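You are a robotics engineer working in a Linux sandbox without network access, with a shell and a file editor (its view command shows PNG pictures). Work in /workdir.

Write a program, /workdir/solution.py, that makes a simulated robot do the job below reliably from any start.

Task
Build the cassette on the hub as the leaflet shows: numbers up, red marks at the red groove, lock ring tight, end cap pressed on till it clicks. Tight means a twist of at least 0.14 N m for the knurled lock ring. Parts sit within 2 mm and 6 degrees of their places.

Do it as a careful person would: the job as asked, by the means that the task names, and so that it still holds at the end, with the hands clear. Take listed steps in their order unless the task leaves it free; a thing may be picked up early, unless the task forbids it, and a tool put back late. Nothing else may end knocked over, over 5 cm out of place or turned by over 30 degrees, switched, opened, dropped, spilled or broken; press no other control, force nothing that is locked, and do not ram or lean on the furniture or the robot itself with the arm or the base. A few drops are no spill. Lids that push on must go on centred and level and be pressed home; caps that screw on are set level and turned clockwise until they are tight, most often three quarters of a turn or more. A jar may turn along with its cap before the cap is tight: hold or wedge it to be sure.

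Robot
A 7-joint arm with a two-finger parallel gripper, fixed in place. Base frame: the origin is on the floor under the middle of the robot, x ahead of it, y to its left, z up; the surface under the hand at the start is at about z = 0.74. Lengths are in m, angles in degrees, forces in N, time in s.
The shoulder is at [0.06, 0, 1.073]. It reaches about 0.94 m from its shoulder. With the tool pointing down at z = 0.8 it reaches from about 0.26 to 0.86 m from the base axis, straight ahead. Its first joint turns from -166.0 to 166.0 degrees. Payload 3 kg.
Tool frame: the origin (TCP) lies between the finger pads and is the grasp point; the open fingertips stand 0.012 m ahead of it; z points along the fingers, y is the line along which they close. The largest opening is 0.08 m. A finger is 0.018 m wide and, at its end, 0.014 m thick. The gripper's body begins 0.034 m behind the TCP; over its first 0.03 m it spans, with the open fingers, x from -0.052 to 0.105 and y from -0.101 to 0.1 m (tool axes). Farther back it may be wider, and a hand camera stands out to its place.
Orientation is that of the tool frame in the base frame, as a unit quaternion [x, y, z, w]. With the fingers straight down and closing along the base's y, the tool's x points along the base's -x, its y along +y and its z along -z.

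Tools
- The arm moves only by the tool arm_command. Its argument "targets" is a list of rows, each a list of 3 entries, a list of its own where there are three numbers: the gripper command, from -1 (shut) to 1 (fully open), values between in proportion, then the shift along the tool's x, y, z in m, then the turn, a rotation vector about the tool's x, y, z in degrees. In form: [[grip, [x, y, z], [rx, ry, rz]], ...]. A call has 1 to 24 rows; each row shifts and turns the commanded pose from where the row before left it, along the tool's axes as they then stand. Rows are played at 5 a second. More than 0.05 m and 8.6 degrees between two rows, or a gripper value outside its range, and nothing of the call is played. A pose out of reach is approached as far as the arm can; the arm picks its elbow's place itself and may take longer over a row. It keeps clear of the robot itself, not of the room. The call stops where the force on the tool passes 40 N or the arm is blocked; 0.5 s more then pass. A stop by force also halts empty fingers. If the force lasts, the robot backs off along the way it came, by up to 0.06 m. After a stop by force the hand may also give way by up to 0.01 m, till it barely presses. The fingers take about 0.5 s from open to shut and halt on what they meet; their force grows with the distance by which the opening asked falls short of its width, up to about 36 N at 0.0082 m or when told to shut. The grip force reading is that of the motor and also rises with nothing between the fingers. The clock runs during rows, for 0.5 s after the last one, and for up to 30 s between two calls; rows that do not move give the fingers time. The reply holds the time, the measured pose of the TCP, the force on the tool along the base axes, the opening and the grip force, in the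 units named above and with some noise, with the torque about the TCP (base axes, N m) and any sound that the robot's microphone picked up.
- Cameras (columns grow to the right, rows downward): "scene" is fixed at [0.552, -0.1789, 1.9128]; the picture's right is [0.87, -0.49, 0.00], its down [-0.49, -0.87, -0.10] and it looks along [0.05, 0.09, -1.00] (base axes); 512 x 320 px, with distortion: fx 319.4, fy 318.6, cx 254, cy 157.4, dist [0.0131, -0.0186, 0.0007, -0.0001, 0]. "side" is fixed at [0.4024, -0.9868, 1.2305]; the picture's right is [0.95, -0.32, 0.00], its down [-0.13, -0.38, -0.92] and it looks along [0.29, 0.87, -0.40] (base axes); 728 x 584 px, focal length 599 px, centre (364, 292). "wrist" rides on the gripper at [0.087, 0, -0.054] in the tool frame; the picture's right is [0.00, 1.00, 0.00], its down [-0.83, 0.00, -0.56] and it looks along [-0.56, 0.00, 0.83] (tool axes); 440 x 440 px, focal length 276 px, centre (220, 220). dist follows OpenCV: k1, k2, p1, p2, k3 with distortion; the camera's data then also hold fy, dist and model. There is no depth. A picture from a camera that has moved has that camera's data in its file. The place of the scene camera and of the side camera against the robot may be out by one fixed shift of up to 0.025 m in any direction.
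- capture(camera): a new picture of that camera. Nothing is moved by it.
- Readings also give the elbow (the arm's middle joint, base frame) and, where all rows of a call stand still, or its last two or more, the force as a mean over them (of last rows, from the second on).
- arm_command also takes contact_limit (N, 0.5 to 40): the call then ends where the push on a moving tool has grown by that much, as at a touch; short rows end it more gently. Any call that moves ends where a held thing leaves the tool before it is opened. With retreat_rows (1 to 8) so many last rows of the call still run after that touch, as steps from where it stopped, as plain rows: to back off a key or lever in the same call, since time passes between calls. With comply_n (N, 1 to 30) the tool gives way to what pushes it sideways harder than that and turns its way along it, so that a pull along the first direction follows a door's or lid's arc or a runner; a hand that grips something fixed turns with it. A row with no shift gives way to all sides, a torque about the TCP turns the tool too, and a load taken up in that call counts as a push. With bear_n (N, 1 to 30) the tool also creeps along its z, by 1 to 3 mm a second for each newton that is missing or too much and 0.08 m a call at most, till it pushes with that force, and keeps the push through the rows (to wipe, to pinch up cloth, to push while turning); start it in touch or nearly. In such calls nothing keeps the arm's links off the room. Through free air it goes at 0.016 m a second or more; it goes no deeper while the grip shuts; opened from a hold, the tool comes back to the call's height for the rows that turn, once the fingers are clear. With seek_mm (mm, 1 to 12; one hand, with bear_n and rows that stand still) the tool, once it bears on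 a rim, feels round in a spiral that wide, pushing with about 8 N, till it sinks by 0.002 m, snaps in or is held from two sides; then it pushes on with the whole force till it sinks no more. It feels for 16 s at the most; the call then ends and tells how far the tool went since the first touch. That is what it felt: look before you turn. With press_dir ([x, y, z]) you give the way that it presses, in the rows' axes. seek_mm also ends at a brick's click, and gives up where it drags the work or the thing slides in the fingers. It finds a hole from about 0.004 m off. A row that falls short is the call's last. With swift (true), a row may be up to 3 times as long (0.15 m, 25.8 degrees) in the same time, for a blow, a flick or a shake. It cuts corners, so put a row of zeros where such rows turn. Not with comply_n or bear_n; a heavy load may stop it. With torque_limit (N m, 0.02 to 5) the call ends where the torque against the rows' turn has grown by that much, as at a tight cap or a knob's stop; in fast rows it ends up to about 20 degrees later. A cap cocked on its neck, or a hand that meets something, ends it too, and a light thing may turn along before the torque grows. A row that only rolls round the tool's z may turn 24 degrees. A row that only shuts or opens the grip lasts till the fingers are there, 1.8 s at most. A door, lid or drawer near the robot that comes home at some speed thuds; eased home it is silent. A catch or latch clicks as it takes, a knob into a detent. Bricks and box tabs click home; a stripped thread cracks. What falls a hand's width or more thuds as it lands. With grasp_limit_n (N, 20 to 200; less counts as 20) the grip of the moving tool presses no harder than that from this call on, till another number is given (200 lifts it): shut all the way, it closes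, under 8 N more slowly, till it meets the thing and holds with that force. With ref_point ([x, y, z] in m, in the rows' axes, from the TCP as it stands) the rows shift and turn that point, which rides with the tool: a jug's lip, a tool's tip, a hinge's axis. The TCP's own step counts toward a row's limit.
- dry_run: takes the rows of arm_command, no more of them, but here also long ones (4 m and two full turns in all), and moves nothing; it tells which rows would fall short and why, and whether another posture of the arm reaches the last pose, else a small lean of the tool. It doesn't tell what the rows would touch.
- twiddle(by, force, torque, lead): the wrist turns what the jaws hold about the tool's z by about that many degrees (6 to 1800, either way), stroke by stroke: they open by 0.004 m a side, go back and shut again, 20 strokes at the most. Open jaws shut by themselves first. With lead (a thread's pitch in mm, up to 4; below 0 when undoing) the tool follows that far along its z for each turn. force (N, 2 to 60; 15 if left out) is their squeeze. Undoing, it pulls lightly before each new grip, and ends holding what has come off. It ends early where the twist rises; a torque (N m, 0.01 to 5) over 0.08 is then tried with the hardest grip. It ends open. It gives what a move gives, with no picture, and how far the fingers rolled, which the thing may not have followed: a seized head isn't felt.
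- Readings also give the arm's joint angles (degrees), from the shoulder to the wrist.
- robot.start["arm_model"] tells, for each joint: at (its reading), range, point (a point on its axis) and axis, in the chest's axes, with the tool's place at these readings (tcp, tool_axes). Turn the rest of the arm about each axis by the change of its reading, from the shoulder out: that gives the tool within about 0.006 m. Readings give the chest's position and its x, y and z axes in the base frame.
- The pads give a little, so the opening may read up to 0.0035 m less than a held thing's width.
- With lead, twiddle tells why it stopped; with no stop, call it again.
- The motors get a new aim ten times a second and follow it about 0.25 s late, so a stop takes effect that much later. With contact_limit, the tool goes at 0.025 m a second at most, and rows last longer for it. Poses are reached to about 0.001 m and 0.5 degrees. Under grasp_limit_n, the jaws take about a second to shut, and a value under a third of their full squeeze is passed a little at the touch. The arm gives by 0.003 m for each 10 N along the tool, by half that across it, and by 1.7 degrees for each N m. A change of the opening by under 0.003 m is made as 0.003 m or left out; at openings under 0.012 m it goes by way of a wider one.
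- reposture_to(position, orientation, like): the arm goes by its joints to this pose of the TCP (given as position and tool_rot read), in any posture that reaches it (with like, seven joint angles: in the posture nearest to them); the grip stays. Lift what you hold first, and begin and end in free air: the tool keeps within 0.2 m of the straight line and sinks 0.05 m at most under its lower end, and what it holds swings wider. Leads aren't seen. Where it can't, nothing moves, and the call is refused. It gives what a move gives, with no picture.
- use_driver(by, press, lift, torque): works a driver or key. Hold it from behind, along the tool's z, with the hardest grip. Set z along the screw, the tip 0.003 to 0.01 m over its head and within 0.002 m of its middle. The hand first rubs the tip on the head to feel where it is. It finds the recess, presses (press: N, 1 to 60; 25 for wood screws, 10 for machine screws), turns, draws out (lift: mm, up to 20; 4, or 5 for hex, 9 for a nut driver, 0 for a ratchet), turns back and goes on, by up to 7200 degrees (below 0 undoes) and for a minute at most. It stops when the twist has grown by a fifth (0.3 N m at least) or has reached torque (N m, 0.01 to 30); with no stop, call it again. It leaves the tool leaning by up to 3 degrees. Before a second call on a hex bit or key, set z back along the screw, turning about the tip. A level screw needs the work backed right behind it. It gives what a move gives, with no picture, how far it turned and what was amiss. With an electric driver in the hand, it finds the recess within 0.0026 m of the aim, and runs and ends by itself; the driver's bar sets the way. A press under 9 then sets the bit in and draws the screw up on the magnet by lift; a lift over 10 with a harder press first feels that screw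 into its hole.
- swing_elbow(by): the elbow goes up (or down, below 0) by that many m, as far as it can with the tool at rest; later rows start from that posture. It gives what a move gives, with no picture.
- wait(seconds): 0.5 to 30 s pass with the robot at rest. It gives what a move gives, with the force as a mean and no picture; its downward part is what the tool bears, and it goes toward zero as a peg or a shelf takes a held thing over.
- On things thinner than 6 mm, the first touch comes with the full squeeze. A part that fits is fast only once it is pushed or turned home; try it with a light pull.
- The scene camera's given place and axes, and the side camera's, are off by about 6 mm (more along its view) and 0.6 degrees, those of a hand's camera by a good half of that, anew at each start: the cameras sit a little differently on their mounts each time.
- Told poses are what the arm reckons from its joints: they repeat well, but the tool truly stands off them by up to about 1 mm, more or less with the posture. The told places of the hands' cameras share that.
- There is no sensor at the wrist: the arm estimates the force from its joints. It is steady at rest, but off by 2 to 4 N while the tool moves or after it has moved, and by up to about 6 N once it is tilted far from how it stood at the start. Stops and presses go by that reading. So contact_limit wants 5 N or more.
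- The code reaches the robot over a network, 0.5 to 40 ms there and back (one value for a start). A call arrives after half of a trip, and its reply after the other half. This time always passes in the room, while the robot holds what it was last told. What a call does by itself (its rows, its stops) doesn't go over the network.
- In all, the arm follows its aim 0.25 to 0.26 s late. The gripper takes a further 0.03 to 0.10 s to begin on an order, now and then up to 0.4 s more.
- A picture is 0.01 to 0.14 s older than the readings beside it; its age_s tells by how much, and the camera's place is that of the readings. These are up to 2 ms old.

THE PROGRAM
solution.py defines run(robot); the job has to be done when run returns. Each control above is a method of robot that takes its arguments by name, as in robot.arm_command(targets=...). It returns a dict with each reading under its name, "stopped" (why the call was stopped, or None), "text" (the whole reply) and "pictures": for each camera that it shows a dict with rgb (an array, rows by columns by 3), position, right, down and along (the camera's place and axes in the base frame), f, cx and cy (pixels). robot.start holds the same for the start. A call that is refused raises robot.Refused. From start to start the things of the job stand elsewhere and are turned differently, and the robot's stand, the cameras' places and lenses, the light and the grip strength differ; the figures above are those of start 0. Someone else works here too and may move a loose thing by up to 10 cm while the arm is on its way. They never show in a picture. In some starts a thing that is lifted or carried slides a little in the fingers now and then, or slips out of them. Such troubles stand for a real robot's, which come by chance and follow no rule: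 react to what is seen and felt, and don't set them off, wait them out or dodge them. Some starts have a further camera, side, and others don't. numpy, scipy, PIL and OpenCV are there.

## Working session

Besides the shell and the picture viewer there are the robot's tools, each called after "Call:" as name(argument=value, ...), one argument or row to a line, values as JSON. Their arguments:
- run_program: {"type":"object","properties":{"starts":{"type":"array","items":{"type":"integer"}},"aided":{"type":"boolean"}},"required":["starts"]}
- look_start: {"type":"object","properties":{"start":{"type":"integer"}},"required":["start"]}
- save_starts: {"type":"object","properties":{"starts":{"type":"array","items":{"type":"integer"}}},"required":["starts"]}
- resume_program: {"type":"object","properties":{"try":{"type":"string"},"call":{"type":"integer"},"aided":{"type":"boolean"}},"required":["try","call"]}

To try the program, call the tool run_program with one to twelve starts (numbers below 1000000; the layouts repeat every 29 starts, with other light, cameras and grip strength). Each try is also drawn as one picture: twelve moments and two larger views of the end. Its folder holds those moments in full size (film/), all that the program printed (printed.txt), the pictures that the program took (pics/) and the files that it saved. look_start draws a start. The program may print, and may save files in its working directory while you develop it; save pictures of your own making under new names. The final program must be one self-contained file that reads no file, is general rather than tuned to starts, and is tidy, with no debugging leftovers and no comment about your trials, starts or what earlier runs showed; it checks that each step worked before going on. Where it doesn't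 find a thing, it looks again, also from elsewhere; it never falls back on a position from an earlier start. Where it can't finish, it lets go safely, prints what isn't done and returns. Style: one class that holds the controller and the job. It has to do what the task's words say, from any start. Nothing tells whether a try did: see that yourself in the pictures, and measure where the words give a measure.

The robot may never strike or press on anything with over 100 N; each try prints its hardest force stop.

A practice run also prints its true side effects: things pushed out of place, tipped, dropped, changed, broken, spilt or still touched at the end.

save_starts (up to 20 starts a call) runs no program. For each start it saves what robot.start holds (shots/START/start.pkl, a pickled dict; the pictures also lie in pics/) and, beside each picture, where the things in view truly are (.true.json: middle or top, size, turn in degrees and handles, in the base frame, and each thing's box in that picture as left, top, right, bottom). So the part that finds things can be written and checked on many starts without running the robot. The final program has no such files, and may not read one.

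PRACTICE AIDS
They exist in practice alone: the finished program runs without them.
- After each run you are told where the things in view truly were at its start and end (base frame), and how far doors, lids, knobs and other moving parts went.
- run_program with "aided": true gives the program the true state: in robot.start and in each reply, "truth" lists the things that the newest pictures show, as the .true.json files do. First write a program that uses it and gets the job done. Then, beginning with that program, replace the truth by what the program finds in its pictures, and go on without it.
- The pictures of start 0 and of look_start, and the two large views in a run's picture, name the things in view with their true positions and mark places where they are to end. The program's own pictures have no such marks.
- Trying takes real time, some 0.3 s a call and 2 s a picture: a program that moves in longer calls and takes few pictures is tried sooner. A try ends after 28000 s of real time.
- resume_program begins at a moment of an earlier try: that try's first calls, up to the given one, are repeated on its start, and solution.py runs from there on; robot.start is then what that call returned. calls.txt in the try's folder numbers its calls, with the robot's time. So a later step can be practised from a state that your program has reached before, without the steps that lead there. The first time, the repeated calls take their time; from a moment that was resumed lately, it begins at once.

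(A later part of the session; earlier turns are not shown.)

```bash
cd /workdir && ls && wc -l src/* && cat src/g_job.py
```

```text
an1.py
an2.py
an3.py
an4.py
ba0.py
ba1.py
ba2.py
base.py
base2.py
base3.py
base4.py
cal0.npy
cal0_0.npy
cal0_1.npy
cases.txt
dbg.py
drops.py
e1.py
e2.py
ed.py
ev.py
ev1.py
exp1.txt
exp2.txt
fing.py
fing2.py
fit0.py
hub0.py
hub1.py
ik1.py
inj.sh
lg.sh
lib.py
m_.py
mk.py
pics
res.py
runs
shots
solution.py
src
src_036
src_043
st.py
start0
sv.py
t.py
t1.py
t2.py
t3.py
t4.py
t5.py
t6.py
tmp
tv1.py
tv2.py
tv3.py
tv4.py
util.py
vw.py
   80 src/a_geo.py
  138 src/b_pic.py
  103 src/c_out.py
  126 src/d_parts.py
  224 src/e_find.py
   66 src/f_arm.py
  805 src/g_job.py
   43 src/inject.txt
   18 src/z_dbg.py
 1603 total


# ---------------------------------------------------------------- the controller and the job

TRAVEL = HUB_RIM + 90   # height of the empty fingers on the way between places
ATTEMPTS = 18           # for each part, counting those that only move it or turn it over

# Rounds of views over the table: azimuth, distance from the shoulder, the hand's yaw against the azimuth, its pitch.
SURVEYS = [[(azimuth, 570, 0, 18) for azimuth in (28, -8, -42)],
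           [(azimuth, 640, 180, 30) for azimuth in (-40, -8, 24)],
           [(azimuth, 480, 0, 25) for azimuth in (50, 12, -26, -62)]]


class CassetteBuilder:
    """Drives the arm through the leaflet's steps and checks each of them in the wrist camera."""

    def __init__(self, robot):
        self.robot = robot
        start, model = robot.start, robot.start['arm_model']
        chest = pose_of(np.transpose(start['chest axes']), 1000 * np.array(start['chest position']))
        self.arm = Record(at=np.array(model['at']), range=np.array(model['range']),
                          axes=[chest[:3, :3] @ axis / norm(axis) for axis in model['axis']],
                          points=apply(chest, 1000 * np.array(model['point'])),
                          tool=chest @ pose_of(np.transpose(model['tool_axes']), 1000 * np.array(model['tcp'])))
        self.steps = leaflet()
        self.done = 0               # steps finished
        self.rounds = 0             # rounds of views taken
        self.mount = CAMERA_MOUNT
        self.hub = self.table_hue = None
        self.sightings, self.pegs = [], []
        self.load = None            # what is in the fingers: the part, its pose in the tool, where it was taken
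        self.last_at = None         # where the part of this step was when the hand last had or missed it
        self.misses = []            # tool poses of the grips that failed in this step
        self.drags = []             # where the part lay, the way and the tool pose of each drag in this step
        self.clicks = 0
        self.read(start)
        self.aim = self.tool        # the commanded pose, from which rows count
        self.asked = 80.0           # the commanded opening

    # ------------------------------------------------------------ controller

    def read(self, reply):
        self.reply = reply
        self.tool = pose_of(Rotation.from_quat(reply['tool_rot']).as_matrix(), 1000 * np.array(reply['position']))
        self.opening = 1000 * reply['opening']
        self.clicks += 'snap' in str(reply.get('heard'))
        if reply.get('stopped'): print('    STOP', reply['stopped'][:75], self.tool[:3, 3].round(1), reply['ft_force'])  #D
        if reply.get('heard'): print('    HEARD', reply['heard'])  #D
        if self.load:
            self.last_at = (self.tool @ self.load.pose)[:3, 3]
            if self.opening < self.load.part.squeeze + 2:
                print('    LOST', self.load.part.name, self.last_at.round())  #D
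                self.load = None

    def play(self, rows, **limits):
        grip = float(np.clip(self.asked / 40 - 1, -1, 1))
        self.read(self.robot.arm_command(targets=[[grip, *row] for row in rows], **limits))
        if self.reply['stopped']:
            self.aim = self.tool
        return not self.reply['stopped']

    def move(self, *goals, step=40.0, step_angle=8.0, **limits):
        """Goes straight from goal to goal; tells whether it got there, with what it held."""
        rows, aims, load = [], [self.aim], self.load
        for goal in goals:
            for pose in between(aims[-1], goal, step, step_angle):
                change = inv(aims[-1]) @ pose
                way, swing = change[:3, 3].round(1), turn_vector(change).round(1)
                rows.append([(way / 1000).tolist(), swing.tolist()])
                aims.append(aims[-1] @ shift(*way) @ turn(swing))
        self.aim = aims[-1]
        arrived = all(self.play(rows[i:i + 24], **limits) for i in range(0, len(rows), 24))
        if self.load is not load:
            return False
        if arrived or 'left the tool' not in self.reply['stopped']:
            return arrived
        # The part has only slid in the fingers.
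        passed = np.argmin([norm((aim - self.tool)[:3, 3]) + norm(turn_vector(inv(aim) @ self.tool)) for aim in aims])
        return self.move(*aims[passed + 1:] or aims[-1:], step=step, **limits)

    def rise(self, by, **how):
        return self.move(shift(z=by) @ self.aim, **how)

    def jaws(self, opening):
        self.load = None
        if opening != self.asked:
            self.asked = opening
            self.play([[[0, 0, 0], [0, 0, 0]]] * 3)

    def hop(self, goal, joints):
        try:
            self.read(self.robot.reposture_to(position=(goal[:3, 3] / 1000).tolist(), like=joints.tolist(),
                                              orientation=Rotation.from_matrix(goal[:3, :3]).as_quat().tolist()))
        except self.robot.Refused as e:
            print('    REFUSED', e, np.round(self.reply['joint angles']), joints.round())  #D
            return False
        self.aim = self.tool if self.reply['stopped'] else goal
        return not self.reply['stopped']

    def travel(self, goal):
        """Goes up to the travelling height and over to the goal, or to above it; tells whether it got there."""
        load, goal = self.load, at_height(goal, max(goal[2, 3], TRAVEL))
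        joints = posture(self.arm, goal)[1]
        if joints is None: print('    no posture')  #D
        if joints is None or self.aim[2, 3] < TRAVEL - 5 and not self.move(at_height(self.aim, TRAVEL), step=25):
            return False
        for most in (60, 30, 20):
            start = np.array(self.reply['joint angles'])
            hops = 1 + int(abs(joints - start)[1:6].max() / most)
            for between_joints in np.linspace(start, joints, hops + 1)[1:-1]:
                via = forward(self.arm, between_joints)[0]
                if self.load is load:
                    self.hop(at_height(via, max(via[2, 3], TRAVEL + 50)), between_joints)
            if self.load is load and self.hop(goal, joints):
                return self.load is load
        return False

    def held_points(self, sag=0.0):
        """Points on both faces of the held part, in the tool's axes; sag allows for its turning in the fingers."""
        part = self.load.part
        faces = [circle(radius, z, 24)[:, :3] for radius in np.linspace(0, part.radius, 5)
                 for z in (sag * part.radius, -part.thickness - sag * part.radius)]
        return apply(self.load.pose, np.vstack(faces))

    def clear_over(self, tool):
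        """The tool pose at the least height at which the hand and the held part pass well over everything."""
        points = apply(tool, np.vstack([HAND_BODY, fingers(self.opening), self.held_points(0.15)]))
        obstacles = np.vstack([self.obstacles([]), (0, 0, np.inf, ON_PEG + 2)])
        over = norm(points[:, None, :2] - obstacles[:, :2], axis=2) < obstacles[:, 2] + 15
        return shift(z=(obstacles[:, 3] + 12 - points[:, 2:])[over].max()) @ tool

    def carry(self, goal):
        """Takes the held part to the goal, no higher than it has to go, so that it cannot fall far."""
        way = [self.aim] + between(self.aim, goal, 9, 1.9)
        heights = maximum_filter1d([self.clear_over(tool)[2, 3] for tool in way], 9)
        path = [at_height(way[i], heights[i]) for i in (*range(0, len(way) - 1, 4), -1)]
        if self.move(*path, goal):
            return True
        if self.load: print('    CARRY stopped', np.round(self.reply['joint angles']))  #D
        return bool(self.load) and self.travel(goal) and self.move(goal, step=20)

    def strain(self, tool):
        return posture(self.arm, tool)[0]

    def azimuth(self, place):
        return heading(place - self.arm.points[0])

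    def from_hub(self, place):
        return norm(place[:2] - self.hub[:2, 3])

    def obstacles(self, pegs):
        """The hub with what is on it, the loose parts and these pegs, as upright cylinders."""
        on_hub = HUB_BULK + [(part.radius, top) for part, top in self.steps[:self.done]]
        return np.array([(*self.hub[:2, 3], radius, self.hub[2, 3] + top) for radius, top in on_hub]
                        + [(*seen.pose[:2, 3], seen.part.radius, seen.pose[2, 3]) for seen in self.sightings]
                        + [(*peg, radius, top) for peg in pegs for radius, top in ((21, ON_PEG - 2), (16, ON_PEG))])

    # ------------------------------------------------------------ looking

    def shoot(self):
        return self.robot.capture(camera='wrist')['pictures']['wrist'], self.tool, self.opening

    def look(self):
        return make_picture(*self.shoot(), self.mount)

    def view_of(self, place, distance, yaw, pitch):
        """The tool pose that has the place in the middle of the picture."""
        return shift(*place) @ pose_of((hand(yaw, pitch) @ self.mount)[:3, :3]) @ shift(z=-distance) @ inv(self.mount)

    def look_at(self, place, distance, side=None):
        """A picture of a place from above it, or from a little to one side; as near as the arm can get."""
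        self.jaws(80)
        aside = np.eye(4) if side is None else shift(*apply(turn(Z, side), (0.32 * distance, 0, 0)))
        outward = self.azimuth(place)
        for farther in (1, 1.4, 2):
            for yaw, pitch in ((outward, 25), (outward, 10), (outward + 180, 30), (outward, -15)):
                tool = aside @ self.view_of(place, distance * farther, yaw, pitch)
                bulk = apply(tool, np.vstack([HAND_BODY, fingers(80)]))
                if ((self.hub is None or clearance(bulk, self.obstacles(self.pegs)) > 8)
                        and self.strain(tool) < 3 and self.travel(tool) and self.move(tool)):
                    return self.look()
        return self.look()

    def tour(self):
        """Shots of the table from the next round of viewpoints."""
        self.jaws(80)
        shots = []
        for azimuth, out, yaw, pitch in SURVEYS[self.rounds % len(SURVEYS)]:
            place = self.arm.points[0] * [1, 1, 0] + apply(turn(Z, azimuth), (out, 0, ON_PEG))
            if self.travel(self.view_of(place, 420, azimuth + yaw, pitch)):
                shots.append(self.shoot())
        self.rounds += 1
        return shots

    def take_stock(self, pictures):
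        """Notes where the parts that are still wanted lie as they were laid out."""
        wanted = {part.name: part for part, _ in self.steps[self.done:]}.values()
        found = [seen for picture in pictures for part in wanted
                 for seen in find(picture, part, middle_of(picture, part.lies_at), 360)]
        self.sightings = sort_out([seen for seen in found if self.from_hub(seen.pose[:3, 3]) > 40])
        self.pegs += [seen.pose[:2, 3] for seen in self.sightings if seen.part.lies_at >= ON_PEG
                      and all(norm(seen.pose[:2, 3] - peg) > 40 for peg in self.pegs)]
        print('  stock', [(s.part.name[:3], *s.pose[:2, 3].round().astype(int).tolist(), round(float(s.score), 2)) for s in self.sightings])  #D

    def get_bearings(self):
        """Calibrates the camera on the fingers, then finds the hub and the parts."""
        shots = []
        for _ in SURVEYS:
            shots += self.tour()
            narrow = []
            for opening in (45, 12):
                self.jaws(opening)
                narrow.append(self.shoot())
            self.mount, score = calibrate([make_picture(*shot) for shot in shots[-3:] + narrow])
            print('cal', (inv(CAMERA_MOUNT) @ self.mount)[:3, 3].round(2), turn_vector(inv(CAMERA_MOUNT) @ self.mount).round(2), round(score, 2))  #D
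            pictures = [make_picture(*shot, self.mount) for shot in shots]
            hubs = sort_out([seen for each in pictures for seen in find(each, HUB, middle_of(each, HUB_RIM), 240)])
            if score > 0.6 and any(self.measure_hub(seen.pose) for seen in hubs[:2]):
                self.table_hue = np.median([hue_of(picture.tones[:300]) for picture in pictures], (0, 1, 2))
                return self.take_stock(pictures)
        raise RuntimeError('the hub was not found')

    def measure_hub(self, hub):
        """Sets the hub's pose from views all round it and one that faces its groove; tells whether it is the hub."""
        def view(side):
            picture = self.look_at(hub[:3, 3], 140, side)
            return picture, hub_in(picture, hub, reach=6)

        views = [view(side) for side in (70, 180, 290)]
        groove, _ = max((groove_angle(*each) for each in views), key=lambda found: found[1])
        views.append(view(groove))
        hub = level(np.mean([pose[:3, 3] for _, pose in views], 0))
        outlines = [(picture, hub_outline(picture, hub)) for picture, _ in views]
        hub = fit(outlines, hub, (3, 3, 3, 0.01, 0.01, 0.01), (2, 1.5, 1))
        groove, red = groove_angle(views[-1][0], hub_in(views[-1][0], hub))
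        print('hub', hub[:3, 3].round(2), 'groove %.1f red %.2f' % (groove % 360, red), [round(float(agreement(*view, hub)), 2) for view in outlines])  #D
        if red > 0.1 and np.mean([agreement(*each, hub) for each in outlines]) > 0.5:
            self.hub = level(hub[:3, 3], groove)
        return self.hub is not None

    def inspect(self, part, place, spread=0):
        """A close look from two sides: the part as it lies near a place, or up to spread over or under it, or None."""
        sides = self.azimuth(place) + np.array([115, -115])
        if 20 < self.from_hub(place) < 150:
            sides = heading(place - self.hub[:3, 3]) + np.array([50, -50])
        pictures = [self.look_at(place, 160, side) for side in sides]
        pose = settle(pictures, part, place, spread)
        score, coloured = match(pictures, part, pose), any(has_colour(each, part, pose) for each in pictures)
        print('    INSPECT', place.round(), '->', pose[:3, 3].round(1), 'lean %.0f sc %.2f' % (lean(pose), score), coloured)  #D
        if score < part.least or not coloured or self.is_noted(pictures[0], pose):
            return None
        if part is END_CAP and (lean(pose) > 110 or lean(pose) > 70 and pose[:2, 2] @ (pose - self.hub)[:2, 3] < 0):
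            pose = pose @ shift(z=-part.thickness) @ turn(X, 180)  # its ends are alike
        if lean(pose) < 2:
            pose = level(pose[:3, 3], heading(pose[:3, 0]))
        elif part.round:
< truncated lines 328-607 >
...rowding(way):
            points = np.vstack([middle + way * share + disc for share in (0.3, 0.6, 1)])
            hits = (norm(points[:, None, :2] - obstacles[:, :2], axis=2) < obstacles[:, 2]).any(1)
            steps = ~bare(seen.picture, points * [1, 1, 0] + Z * TABLE, self.table_hue)
            reach = norm((middle + way - self.arm.points[0])[:2])
            return (3 * hits.mean() + steps.mean() * (1.5 if middle[2] < BOARD + 4 else 0.2)
                    - min(self.from_hub(middle + way), 170) / 70 + max(0, abs(reach - 530) - 170) / 100
                    + sum(0.5 * (norm(way - drag.way) < 30) for drag in failed))

        return min((apply(turn(Z, angle), (45, 0, 0)) for angle in range(0, 360, 10)), key=crowding)

    def choose_hold(self, seen, way, failed):
        """(opening, tool pose, push) with a fingertip over the part's bore, or else on its rim; None if there is none."""
        part, pose = seen.part, seen.pose
        obstacles = self.obstacles([peg for peg in self.pegs if norm(peg - pose[:2, 3]) > 25])
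        ground = np.vstack([obstacles, [(*peg, 50, BOARD) for peg in self.pegs] + [(0, 0, np.inf, TABLE)]])
        outward = (pose - self.hub)[:3, 3] * [1, 1, 0] / self.from_hub(pose[:3, 3])
        rim = max(apply(pose, circle(part.radius - (8 if part.teeth else 2))[:, :3]), key=self.from_hub)
        holds = [(1.5, rim, side, 2.5) for side in (0, 1, -1)]
        if part is not END_CAP:
            holds += [(0, pose[:3, 3] + outward * (0 if part.tall else 7), side, -0.7) for side in (1, -1)]
        options = []
        for (drawback, point, side, push), yaw, pitch in product(holds, range(0, 360, 15), (-15, 15, 30, 43, 50)):
            opening = 60 * abs(side)
            tip = LOW_CORNER * [np.sign(pitch), 1, 1] + Y * side * (opening / 2 + 8)
            tool = shift(*point) @ hand(yaw, pitch) @ turn(X, 8 * side) @ shift(*-tip)
            room = min(clearance(apply(each @ tool, HAND_BODY), ground) for each in (shift(z=-4), shift(*way - 4 * Z)))
            tips = [apply(shift(*way * share) @ tool, fingers(opening)) for share in (0, 0.3, 0.6)]
            if room > 2 and clearance(np.vstack(tips), obstacles) > -1:
                again = sum(drag.push == push and norm(turn_vector(inv(tool) @ drag.tool)) < 70 for drag in failed)
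                options.append((drawback + again + max(0, 1 - room / 20) ** 2, opening, tool, push))
        options = sorted(options, key=lambda option: option[0])[:40]
        costs = [cost + self.strain(tool) + self.strain(at_height(tool, TRAVEL)) for cost, _, tool, _ in options]
        print('    DRAG', pose[:3, 3].round(), way.round(), len(options), 'cost %.1f' % min(costs, default=np.inf))  #D
        return options[np.argmin(costs)][1:] if min(costs, default=np.inf) < np.inf else None

    def drag(self, seen):
        """Draws a part that cannot be gripped a little way out; not as before if that left it where it was."""
        failed = [drag for drag in self.drags if norm(drag.start - seen.pose[:3, 3]) < 12]
        way = self.way_out(seen, failed)
        hold = self.choose_hold(seen, way, failed)
        if hold is None:
            return
        opening, tool, push = hold
        self.drags.append(Record(start=seen.pose[:3, 3], way=way, tool=tool, push=push))
        print('      tool', tool[:3, 3].round(), 'yaw %.0f pitch %.0f' % (heading(-tool[:3, 0]), pitch_for(tool[2, :3])), opening, push)  #D
        self.jaws(opening)
        if self.travel(tool) and self.move(shift(z=12) @ tool, step=20, contact_limit=15):
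            self.move(shift(z=-12) @ tool, step=1.5, contact_limit=8)
            self.look()  #D
            start = shift(z=-push) @ self.aim
            self.move(start, step=1)
            self.move(shift(*way) @ start, step=4, contact_limit=13)
            print('      dragged', (self.tool - start)[:3, 3].round(1), (start - tool)[2, 3].round(1), self.reply['ft_force'])  #D
            self.look()  #D
        self.rise(20, step=10)

    def begin(self, part):
        """Starts on a part. The lock ring and end cap are looked for afresh, as they stand loose on the table."""
        seen = part.tall and self.noted(part)
        self.last_at, self.misses, self.drags = seen.pose[:3, 3] if seen else None, [], []

    def make_room(self, part):
        """Moves the lock ring or end cap away from the hub, where the stack would keep the hand from it."""
        for _ in range(ATTEMPTS):
            seen = self.locate(part)
            if self.from_hub(seen.pose[:3, 3]) > 140:
                break
            spot = self.free_spot(seen)
            if self.fetch(seen):
                self.set_aside(spot)
        self.sightings.append(seen)

    # ------------------------------------------------------------ the stack

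    def best_turn(self):
        """How to turn the held part on the hub: its mark to the groove, or else as suits the arm."""
        part = self.load.part
        turns = [turn(Z, angle) for angle in range(0, 360, 360 if part.teeth else 60 if part is GUARD else 30)]
        tools = [self.hub @ each @ inv(self.load.pose) for each in turns]
        return turns[np.argmin([self.strain(tool) + norm(turn_vector(inv(self.tool) @ tool)) / 700 for tool in tools])]

    def thread_on(self):
        """Brings the held part down over the splines until they guide it; tells whether it is on them."""
        load, hub, twist, bias = self.load, self.hub, self.best_turn(), np.zeros(2)
        part = load.part
        side = heading(-(twist @ inv(load.pose))[:3, 0] if part.pinched else (twist @ inv(load.pose))[:3, 1])
        extra = max(part.thickness - 1.8, 0) if part.teeth else 0

        def tool(height, off=0.0, tilt=0.0):
            entry = turn(Z, side) @ shift(off, 0, height) @ turn(Y, tilt) @ turn(Z, -side)
            return shift(*bias) @ hub @ entry @ twist @ inv(load.pose)

        def sight():
            nonlocal hub
            picture = self.look()
            if not self.in_hand(picture):
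                return False
            hub = hub_in(picture, hub, picture.tool @ load.pose)
            r = inv(hub) @ picture.tool @ load.pose @ inv(twist)  #D
            print('    sight', r[:3, 3].round(1), turn_vector(r).round(1), 'hub', (hub - self.hub)[:2, 3].round(1), 'q %.2f' % agreement(picture, hub_outline(picture, hub, picture.tool @ load.pose), hub), 'e', (self.tool - self.aim)[:3, 3].round(1), 'F', self.reply['ft_force'])  #D
            return True

        if not (self.carry(tool(part.thickness + 24)) and sight()):
            return False
        for attempt in range(4):
            self.move(tool(extra + 6), step=5, contact_limit=12)
            if not sight():
                return False
            if part is GUARD:
                return self.move(tool(-33), step=5) and sight() and self.move(tool(-39), step=1)
            # The low side of the tilted bore dips outside the rim and is drawn against it; then the part is levelled.
            dip = extra - 0.4 - 0.3 * min(attempt, 2)
            self.move(tool(extra + 5, 1.2, 5.5), tool(dip + 2.2, 1.2, 5.5), tool(dip + 2, -0.9, 5.5),
                      tool(dip - 0.5, -0.7), tool(release_height(part), -0.2), step=1, step_angle=1.5)
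            if not sight():
                return False
            off = (self.tool @ load.pose - hub)[:3, 3]
            if off[2] + 0.29 * lean(self.tool @ load.pose) < release_height(part) + 1.7:
                return True
            print('    BLOCKED', apply(turn(Z, -side) @ inv(level((0, 0, 0), heading(hub[:3, 0]))), off).round(1))  #D
            bias = np.clip(bias - 0.6 * off[:2], -1, 1)
        self.jaws(part.opening)  # it stays on the rim, round the axle, to be gripped anew
        return False

    def is_seated(self, part, top, guided=True):
        """Whether the part shows on its seat; one that was not guided there has to show so from two sides."""
        if self.from_hub(self.last_at) > 45:
            return False
        if guided and shows_seated(self.look(), part, self.hub, top):
            return True
        pictures = [self.look_at(self.hub[:3, 3], 140, self.azimuth(self.hub[:3, 3]) + side) for side in (110, 180, 250)]
        return sum(shows_seated(picture, part, self.hub, top) for picture in pictures) >= (1 if guided else 2)

    def is_jammed(self, seen):
        """Whether a sprocket has gone on the splines askew."""
        off = inv(self.hub) @ seen.pose
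        return seen.part.teeth and not seen.upturned and norm(off[:2, 3]) < 2 and off[2, 3] < -0.5 and abs(heading(off[:3, 0])) < 4

    def push_level(self, seen):
        """Presses lightly on the high side of a sprocket on the splines, so that it slides down."""
        part, high = seen.part, heading(-seen.pose[:3, 2])
        grip = leaning_grip(high - heading(seen.pose[:3, 0]), part.radius - 8, 0)
        self.jaws(0)
        print('    PUSH', seen.pose[:3, 3].round(1), lean(seen.pose))  #D
        if self.travel(seen.pose @ grip) and self.move(shift(z=8) @ seen.pose @ grip, step=20):
            self.move(level(seen.pose[:3, 3] - Z, heading(seen.pose[:3, 0])) @ grip, step=1.5, contact_limit=10)
        self.move(at_height(self.aim, self.hub[2, 3] + 30), step=10)

    def stack(self, part, top):
        """Puts the guard, the shim, a spacer or a sprocket on the hub."""
        for attempt in range(ATTEMPTS):
            seen, guided = self.locate(part), False
            if self.is_jammed(seen) and attempt % 3:
                self.push_level(seen)
            elif not self.fetch(seen):
                continue
            elif guided := self.thread_on():
                self.jaws(part.opening)
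                self.move(at_height(self.aim, self.hub[2, 3] + 30), step=10)
            else:
                print('    NOTON op %.1f' % self.opening)  #D
                self.put_back(part)
            if self.is_seated(part, top, guided):
                return
        raise RuntimeError(f'the {part.name} did not go on')

    # ------------------------------------------------------------ lock ring and end cap

    def over_axle(self):
        """Holds the lock ring or end cap upright over the axle; gives the pose that it has there at the rim's height."""
        load, axis = self.load, level(self.hub[:3, 3], self.azimuth(self.hub[:3, 3]) + 45)
        hover = shift(z=load.part.thickness + 30)
        picture = self.carry(hover @ axis @ inv(load.pose)) and self.look()
        if not (picture and self.in_hand(picture)):
            return None
        if load.part is LOCK_RING:
            axis = hub_in(picture, axis)
        else:
            top = shift(z=self.steps[self.done - 1][1])
            ring = best_pose(picture, LOCK_RING.outline, around(axis @ top, 1.8, 0.3))
            axis = fit([(picture, LOCK_RING.outline)], ring, (2, 2, 0.05, 0.01, 0.01, 0.01), (1.5, 1)) @ inv(top)
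        print('    axis', (axis - self.hub)[:2, 3].round(1))  #D
        return axis if self.move(hover @ axis @ inv(load.pose), step=3, step_angle=3) else None

    def tighten(self, axis, top):
        """Turns the lock ring clockwise until the twist has twice risen to well over what is asked."""
        tight = 0
        for turns in range(14):
            self.move(shift(z=max(top + 0.5, LOCK_RING.thickness - 1 - turns)) @ axis @ LOCK_RING.grips[0][1], step=2)
            self.read(self.robot.twiddle(by=360, lead=1.0, torque=0.25, force=20))
            self.aim, self.asked = self.tool, self.opening
            print('    tw', (self.tool - axis @ LOCK_RING.grips[0][1])[:3, 3].round(1), self.reply.get('fingers rolled'))  #D
            tight = tight + 1 if 'torque asked' in (self.reply['stopped'] or '') else 0
            if tight == 2:
                break
        self.jaws(60)
        self.rise(35, step=15)
        return tight == 2

    def screw_on(self, part, top):
        """Sets the lock ring level on its thread and turns it until it is tight."""
        for _ in range(ATTEMPTS):
            if not self.fetch(self.locate(part)):
                continue
            axis = self.over_axle()
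            if axis is None or not self.move(shift(z=part.thickness + 4) @ axis @ inv(self.load.pose), step=5):
                self.put_back(part)
                continue
            self.move(shift(z=part.thickness) @ axis @ inv(self.load.pose), step=1)
            print('    ring at', (self.last_at - axis[:3, 3]).round(1), self.reply['ft_force'])  #D
            self.jaws(part.opening)
            if self.tighten(axis, top) and self.is_seated(part, top):
                return
        raise RuntimeError('the lock ring is not tight')

    def push_home(self, axis, top):
        """Presses the held end cap down the axle; tells whether it clicked."""
        load, clicks = self.load, self.clicks
        self.move(shift(z=top + 15) @ axis @ inv(load.pose), step=5)
        for height in np.arange(top + 13, top - 10, -1.5):
            clicked = self.clicks > clicks
            if not (self.load and self.move(shift(z=height) @ axis @ inv(load.pose), step=1)):
                break
            if clicked or self.reply['ft_force'][2] > 32:
                break
        print('    cap', (self.tool @ load.pose - axis)[:3, 3].round(1), round(height, 1), self.reply['ft_force'], self.clicks > clicks)  #D
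        self.move(self.tool)
        return self.clicks > clicks

    def press_on(self, part, top):
        """Presses the end cap on the axle until it clicks."""
        for _ in range(ATTEMPTS):
            if not (self.load or self.fetch(self.locate(part))):
                continue
            axis = self.over_axle()
            if axis is None:
                self.put_back(part)
            elif self.push_home(axis, top):
                self.jaws(part.opening + 10)
                self.rise(30, step=15)
                if self.is_seated(part, top):
                    return
        raise RuntimeError('the end cap did not click on')

    # ------------------------------------------------------------ the whole job

    def build(self):
        try:
            self.get_bearings()
            for part in (LOCK_RING, END_CAP):
                self.begin(part)
                self.make_room(part)
            for part, top in self.steps:
                print('*', part.name, self.reply['clock'])  #D
                action = self.screw_on if part is LOCK_RING else self.press_on if part is END_CAP else self.stack
                self.begin(part)
                action(part, top)
                self.done += 1
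        except (RuntimeError, self.robot.Refused) as trouble:
            print(f'Stopped: {trouble}. Not done:', ', '.join(part.name for part, _ in self.steps[self.done:]))
            if self.load:
                self.put_back(self.load.part)
        else:
            print('The cassette is built: lock ring tight, end cap clicked on.')
        self.move(at_height(self.aim, max(self.aim[2, 3], TRAVEL + 40)))


def run(robot):
    CassetteBuilder(robot).build()
```

```bash
cd /workdir && sed -n 222,500p src/g_job.py
```

```text
    def measure_hub(self, hub):
        """Sets the hub's pose from views all round it and one that faces its groove; tells whether it is the hub."""
        def view(side):
            picture = self.look_at(hub[:3, 3], 140, side)
            return picture, hub_in(picture, hub, reach=6)

        views = [view(side) for side in (70, 180, 290)]
        groove, _ = max((groove_angle(*each) for each in views), key=lambda found: found[1])
        views.append(view(groove))
        hub = level(np.mean([pose[:3, 3] for _, pose in views], 0))
        outlines = [(picture, hub_outline(picture, hub)) for picture, _ in views]
        hub = fit(outlines, hub, (3, 3, 3, 0.01, 0.01, 0.01), (2, 1.5, 1))
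        groove, red = groove_angle(views[-1][0], hub_in(views[-1][0], hub))
        print('hub', hub[:3, 3].round(2), 'groove %.1f red %.2f' % (groove % 360, red), [round(float(agreement(*view, hub)), 2) for view in outlines])  #D
        if red > 0.1 and np.mean([agreement(*each, hub) for each in outlines]) > 0.5:
            self.hub = level(hub[:3, 3], groove)
        return self.hub is not None

    def inspect(self, part, place, spread=0):
        """A close look from two sides: the part as it lies near a place, or up to spread over or under it, or None."""
        sides = self.azimuth(place) + np.array([115, -115])
        if 20 < self.from_hub(place) < 150:
            sides = heading(place - self.hub[:3, 3]) + np.array([50, -50])
        pictures = [self.look_at(place, 160, side) for side in sides]
        pose = settle(pictures, part, place, spread)
        score, coloured = match(pictures, part, pose), any(has_colour(each, part, pose) for each in pictures)
        print('    INSPECT', place.round(), '->', pose[:3, 3].round(1), 'lean %.0f sc %.2f' % (lean(pose), score), coloured)  #D
        if score < part.least or not coloured or self.is_noted(pictures[0], pose):
            return None
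        if part is END_CAP and (lean(pose) > 110 or lean(pose) > 70 and pose[:2, 2] @ (pose - self.hub)[:2, 3] < 0):
            pose = pose @ shift(z=-part.thickness) @ turn(X, 180)  # its ends are alike
        if lean(pose) < 2:
            pose = level(pose[:3, 3], heading(pose[:3, 0]))
        elif part.round:
            pose = pose @ turn(Z, heading(pose[2, :2]))  # x up the slope, so that some grips have the jaws level
        upturned = bool(part.teeth) and not any(shows_mark(picture, part, pose) for picture in pictures)
        if part.teeth: print('    mark', [round(float(max(mark_redness(p, pose @ turn(Z, 360 * t / part.teeth)) for t in range(part.teeth))), 2) for p in pictures], 'UPTURNED' * upturned)  #D
        return Record(part=part, pose=pose, score=score, picture=pictures[0], upturned=upturned)

    def is_noted(self, picture, pose):
        """Whether what shows at this pose is one of the parts that still wait for their turn."""
        return any(norm(on_plane(picture, project(picture, pose[:3, 3]), seen.pose[2, 3]) - seen.pose[:3, 3]) < 4
                   for seen in self.sightings)

    def pick_out(self, part, picture, place):
        """Follows up the likeliest signs of a fallen part in a picture from above a place."""
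        lying = [level((*place[:2], z + part.thickness)) for z in (TABLE, BOARD, ON_PEG - 2)]
        rough = hunches(picture, part, lying, 340, 30)
        rough += hunches(picture, part, tilted(part, (*place[:2], BOARD + 10), 60 if part.round else 41), 90, 4)
        if self.done and self.from_hub(place) < 200:
            on_stack = self.hub @ shift(z=self.steps[self.done - 1][1] + part.thickness + 2)
            rough += hunches(picture, part, [on_stack], 80, 4)
        rough = [Record(part=part, pose=pose, score=match([picture], part, pose)) for pose in rough
                 if has_colour(picture, part, pose) and not self.is_noted(picture, pose)]
        rough += [Record(part=part, pose=level(on_plane(picture, pixel, BOARD + 4)), score=part.least)
                  for pixel in (patches(picture, part, BOARD)[:2] if part.tall else [])]
        rough = sort_out(rough, 8)
        print('    hunches', [(*s.pose[:3, 3].round().astype(int).tolist(), round(float(s.score), 2)) for s in rough[:5]])  #D
        for hunch in rough[:2]:
            seen = hunch.score > part.least - 0.17 and self.inspect(part, hunch.pose[:3, 3])
            if seen:
                return Record(**{**vars(seen), 'picture': picture})
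        return None

    def search(self, part, place):
        """Looks for a part that fell or was moved: on the hub if it was near there, and round the place."""
        if self.from_hub(place) < 45 and place[2] > HUB_RIM - 50:
            high, low = max(part.thickness, 3), min(self.steps[self.done][1] + 6, 3)
            seen = self.inspect(part, self.hub[:3, 3] + Z * (high + low) / 2, (high - low) / 2 + 2)
            if seen:
                return seen
        for side in (None, 110, 250):
            seen = self.pick_out(part, self.look_at(np.r_[place[:2], BOARD], 350, side), place)
            if seen:
                return seen
        return None

    def noted(self, part):
        """Takes the best sighting of the part off the list."""
        index = next((index for index, seen in enumerate(self.sightings) if seen.part is part), None)
        return None if index is None else self.sightings.pop(index)

    def locate(self, part):
        """The part: where it was last, or where it was noted, or wherever more rounds over the table show it."""
        seen = self.last_at is not None and self.search(part, self.last_at) or self.noted(part)
        for _ in SURVEYS:
            if not seen:
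                pictures = [make_picture(*shot, self.mount) for shot in self.tour()]
                self.take_stock(pictures)
                seen = self.noted(part)
                for picture in pictures:
                    seen = seen or self.pick_out(part, picture, middle_of(picture, BOARD)[:3, 3])
        if not seen:
            raise RuntimeError(f'the {part.name} was not found')
        self.last_at = seen.pose[:3, 3]
        return seen

    # ------------------------------------------------------------ taking things

    def headroom(self, part):
        """How far under the part's top face the fingers may reach, so as to stay over the stack when they let go."""
        if part.tall:
            return np.inf
        tops = [top for each, top in self.steps[:self.done] if each.teeth]
        return release_height(part) - max(tops, default=-np.inf)

    def is_fallen(self, seen):
        """Whether a part lies neither as it was laid out nor on the hub."""
        return seen.pose[2, 3] < HUB_RIM - 60 and (lean(seen.pose) > 3 or abs(seen.pose[2, 3] - seen.part.lies_at) > 3)

    def choose_grip(self, seen):
        """The firmest grip that leaves the hand room and the arm at ease, and is least like those that missed."""
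        part, pose = seen.part, seen.pose
        others = [peg for peg in self.pegs if norm(peg - pose[:2, 3]) > 6 or self.is_fallen(seen)]
        on_peg = len(others) < len(self.pegs)
        underside = min(apply(pose, circle(part.radius - 2, z)[:, :3])[:, 2].min() for z in (0, -part.thickness))
        obstacles = self.obstacles(others)
        ground = np.vstack([obstacles, [(*peg, 60, BOARD) for peg in self.pegs] + [(0, 0, np.inf, TABLE)]])
        options = []
        for drawback, grip in part.grips:
            if not (5 if on_peg and part.round else 0) < depth_of(grip) < self.headroom(part):
                continue
            tool = pose @ grip
            tips = apply(tool, fingers(part.opening, part.width)) + Z * 1.5
            room, finger_room = clearance(apply(tool, HAND_BODY), ground), clearance(tips, obstacles)
            cost = drawback + 2 * max(0, 1 - room / 25) ** 2 + 2 * max(0, 1 - finger_room / 3)
            cost += abs(pitch_to_right(seen, inv(grip)) - 15) / 15 if is_toppled(seen) else lean(tool @ turn(X, 180)) / 100
            cost += sum(2 * (norm(turn_vector(inv(tool) @ miss)) < 25) for miss in self.misses)
            if underside < TABLE + 4:
                prints = box((-12, 12), (part.width / 2 + 9, part.opening / 2 + 20), (12, 12))
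                prints = apply(tool, np.vstack([prints, prints * [1, -1, 1]])) * [1, 1, 0] + Z * (TABLE + 5)
                cost += (2 if part.pinched else 8) * (1 - bare(seen.picture, prints, self.table_hue).mean())
            if room > 3 and finger_room > 0 and tips[:, 2].min() > (BOARD if on_peg else underside):
                options.append((cost, grip))
        best, least = None, np.inf
        for cost, grip in sorted(options, key=lambda option: option[0]):
            on_hub = [self.hub @ grip] * (2 if part.teeth and not seen.upturned else 0)
            for each in [pose @ grip, at_height(pose @ grip, TRAVEL)] + on_hub:
                cost += self.strain(each) / 2 if cost < least - 0.01 else np.inf
            if cost < least:
                best, least = grip, cost
        if best is None: print('  NOGRIP', part.name, len(options))  #D
        if best is not None: print('  grip %s cost %.2f depth %.1f room %.0f %.1f yaw %.0f pitch %.0f' % (part.name, least, depth_of(best), clearance(apply(pose @ best, HAND_BODY), ground), clearance(apply(pose @ best, fingers(part.opening, part.width)) + Z * 1.5, obstacles), heading(-(seen.pose @ best)[:3, 0]), pitch_for(inv(best)[:3, 2])))  #D
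        return best

    def home_in(self, seen, grip):
        """Brings the open fingers down to just over the part; gives its exact pose, or None if it is not there."""
        part, pose = seen.part, seen.pose
        if not (self.travel(pose @ grip) and self.move(shift(z=30) @ pose @ grip, step=30)):
            return None
        picture = self.look()
        found = find(picture, part, pose, 15) if lean(pose) < 30 else [seen]
        if not found:
            print('    not at hover')  #D
            return None
        off = heading((inv(pose) @ found[0].pose)[:3, 0])
        if part.teeth and not seen.upturned and abs(off) > 12:
            print('    mark differs')  #D
            return None
        tilt = 2 if lean(pose) > 1 else 0.01
        pose = found[0].pose @ turn(Z, -off if part.round or seen.upturned else -60 * round(off / 60))
        pose = refine([picture], part, pose, (2, 2, 2, tilt, tilt, 2))
        if part.teeth and not seen.upturned and not shows_mark(picture, part, pose):
            print('    mark does not show')  #D
            return None
        self.move(shift(z=min(depth_of(grip), 13) + 5) @ pose @ grip, step=15)
        picture = self.look()
        first = pose  #D
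        pose = refine([picture], part, pose, (2, 2, 1, tilt, tilt, 2))
        print('    hover', pose[:3, 3].round(1), 'd', (pose - seen.pose)[:3, 3].round(1), (pose - first)[:3, 3].round(1), 'lean %.1f sc %.2f %.2f' % (lean(pose), found[0].score, match([picture], part, pose)))  #D
        return pose if match([picture], part, pose) > part.least - 0.1 * (lean(pose) > 30) else None

    def land(self, goal, slack):
        """Lowers the open fingers to the goal, again and with a corrected aim until they stand within the slack."""
        aim, over = goal, self.aim[2, 3] - goal[2, 3]
        for attempt in range(7):
            self.move(aim, step=2, contact_limit=9)
            off = apply(self.tool, LOW_CORNER) - apply(goal, LOW_CORNER)
            print('    down', apply(turn(Z, -heading(-goal[:3, 0])), off).round(1), 'F', self.reply['ft_force'])  #D
            if norm(off[:2]) < slack * (1 + attempt / 8) and (off[2] < 1.8 or attempt) or attempt == 6:
                return
            aim = shift(*-0.6 * off[:2]) @ aim
            self.move(shift(z=over - 2) @ aim, step=4)

    def take(self, seen, grip):
        """Grips the part and lifts it; tells whether it is in the fingers."""
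        part = seen.part
        self.misses.append(seen.pose @ grip)
        self.jaws(part.opening)
        pose = self.home_in(seen, grip)
        if pose is None:
            return False
        self.land(pose @ grip, part.slack)
        if part.slide:
            self.move(shift(*apply(turn(Z, heading(-self.aim[:3, 0])), part.slide)) @ self.aim, step=0.5)
        if part.round:
            pose = pose @ turn(Z, heading(grip[:3, 1]) - 90)
        expected = inv(self.tool) @ pose
        self.jaws(part.squeeze)
        print('    op %.1f' % self.opening, self.reply['finger_force'])  #D
        if part.squeeze + 3 < self.opening < part.width + 3:
            self.load = Record(part=part, pose=expected, origin=pose)
            if (self.rise(8, step=2) and self.rise(25, step=15) and self.in_hand(self.look())
                    and lean(inv(expected) @ self.load.pose) < 18):
                self.misses.pop()
                return True
        print('    take failed op %.1f' % self.opening)  #D
        self.put_back(part)
        return False

    def fetch(self, seen):
        """Takes the part, or else brings it nearer to where it can be taken; tells whether it is held, right way up."""
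        grip = self.choose_grip(seen)
        if self.is_fallen(seen) and (grip is None or len(self.misses) > 2):
            self.drag(seen)
        if grip is None or len(self.misses) > 2:
            self.misses = []
            return False
        if not is_toppled(seen):
            return self.take(seen, grip)
        spot = self.free_spot(seen)
        if self.take(seen, grip):
            self.turn_over(spot, pitch_to_right(seen, self.load.pose))
        return False

    def set_down(self, goal):
        """Lowers what is held to the goal, or until it touches, and lets go."""
        part, over = self.load.part, shift(z=12) @ goal
        if self.move(over, step=25) if norm((goal - self.aim)[:2, 3]) < 5 else self.carry(over):
            self.move(goal, step=2, contact_limit=6)
        self.jaws(part.opening)

    def put_back(self, part):
        """Returns a part that is still in the fingers to where it was taken from."""
        if self.load:
            print('    PUTBACK')  #D
            self.set_down(shift(z=0.5) @ self.load.origin @ inv(self.load.pose))
        self.jaws(part.opening)
        self.rise(25, step=10)

    def in_hand(self, picture):
        """Finds the held part in a picture, wherever it has slid; tells whether it shows."""
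        if not self.load:
            return False
        part, pose, pivot = self.load.part, picture.tool @ self.load.pose, picture.tool @ shift(*LOW_CORNER)
        play, most = ((3, 1, 3, 0.5, 4, 1), 24) if part.round else ((3, 3, 3, 4, 4, 3), 36)
        slides = [pivot @ shift(x, 0, z) @ turn(Y, swing) @ inv(pivot) @ pose
                  for x in range(-9, 10) for z in range(-6, 9, 2) for swing in range(-most, most + 1, 2)]
        poses = [refine([picture], part, pose, play, (5, 4, 3, 2, 1.5)),
                 refine([picture], part, best_pose(picture, edges_of(part, pose, picture), slides), play)]
        scores = [match([picture], part, each) for each in poses]
        p = poses[int(scores[1] > scores[0] + 0.04)]  #D
        print('    held', (inv(pose) @ p)[:3, 3].round(1), turn_vector(inv(pose) @ p).round(1), 'sc', np.round(scores, 2), 'op %.1f' % self.opening)  #D
        self.load.pose = inv(picture.tool) @ poses[int(scores[1] > scores[0] + 0.04)]
        return max(scores) > 0.3

    # ------------------------------------------------------------ making room

    def free_spot(self, seen):
        """A place on bare table with room all round it, where the hand can work past the finished stack."""
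        front = self.arm.points[0] * [1, 1, 0] + apply(turn(Z, self.azimuth(self.hub[:3, 3])), (400, 0, TABLE))
        spots = around(level(front), 300, 10)[:, :3, 3]
        away = norm((spots - seen.pose[:3, 3])[:, :2], axis=1)
        free = bare(self.look_at(front, 450), spots, self.table_hue) | (away < seen.part.radius + 5)
        room = 10 * cv2.distanceTransform(np.pad(free.reshape(61, 61), 1).astype(np.uint8), cv2.DIST_L2, 5)[1:-1, 1:-1]
        merit = np.minimum(room.ravel(), seen.part.radius + (90 if is_toppled(seen) else 50)) - away / 30
        usable = [self.from_hub(spot) > 160 and 310 < norm(spot[:2] - self.arm.points[0, :2]) < 700 for spot in spots]
        best = np.argmax(np.where(usable, merit, -np.inf))
        print('    spot', spots[best].round(), 'room', room.ravel()[best].round())  #D
        return spots[best]

    def lowest(self, tool):
        """The tool pose at the least height at which the hand and what it holds are clear of the table."""
        gaps = [apply(tool, points)[:, 2].min() - TABLE - gap
                for points, gap in ((HAND_BODY, 5), (fingers(self.opening), 0), (self.held_points(), 0))]
        return shift(z=-min(gaps)) @ tool

    def awkwardness(self, *tools):
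```

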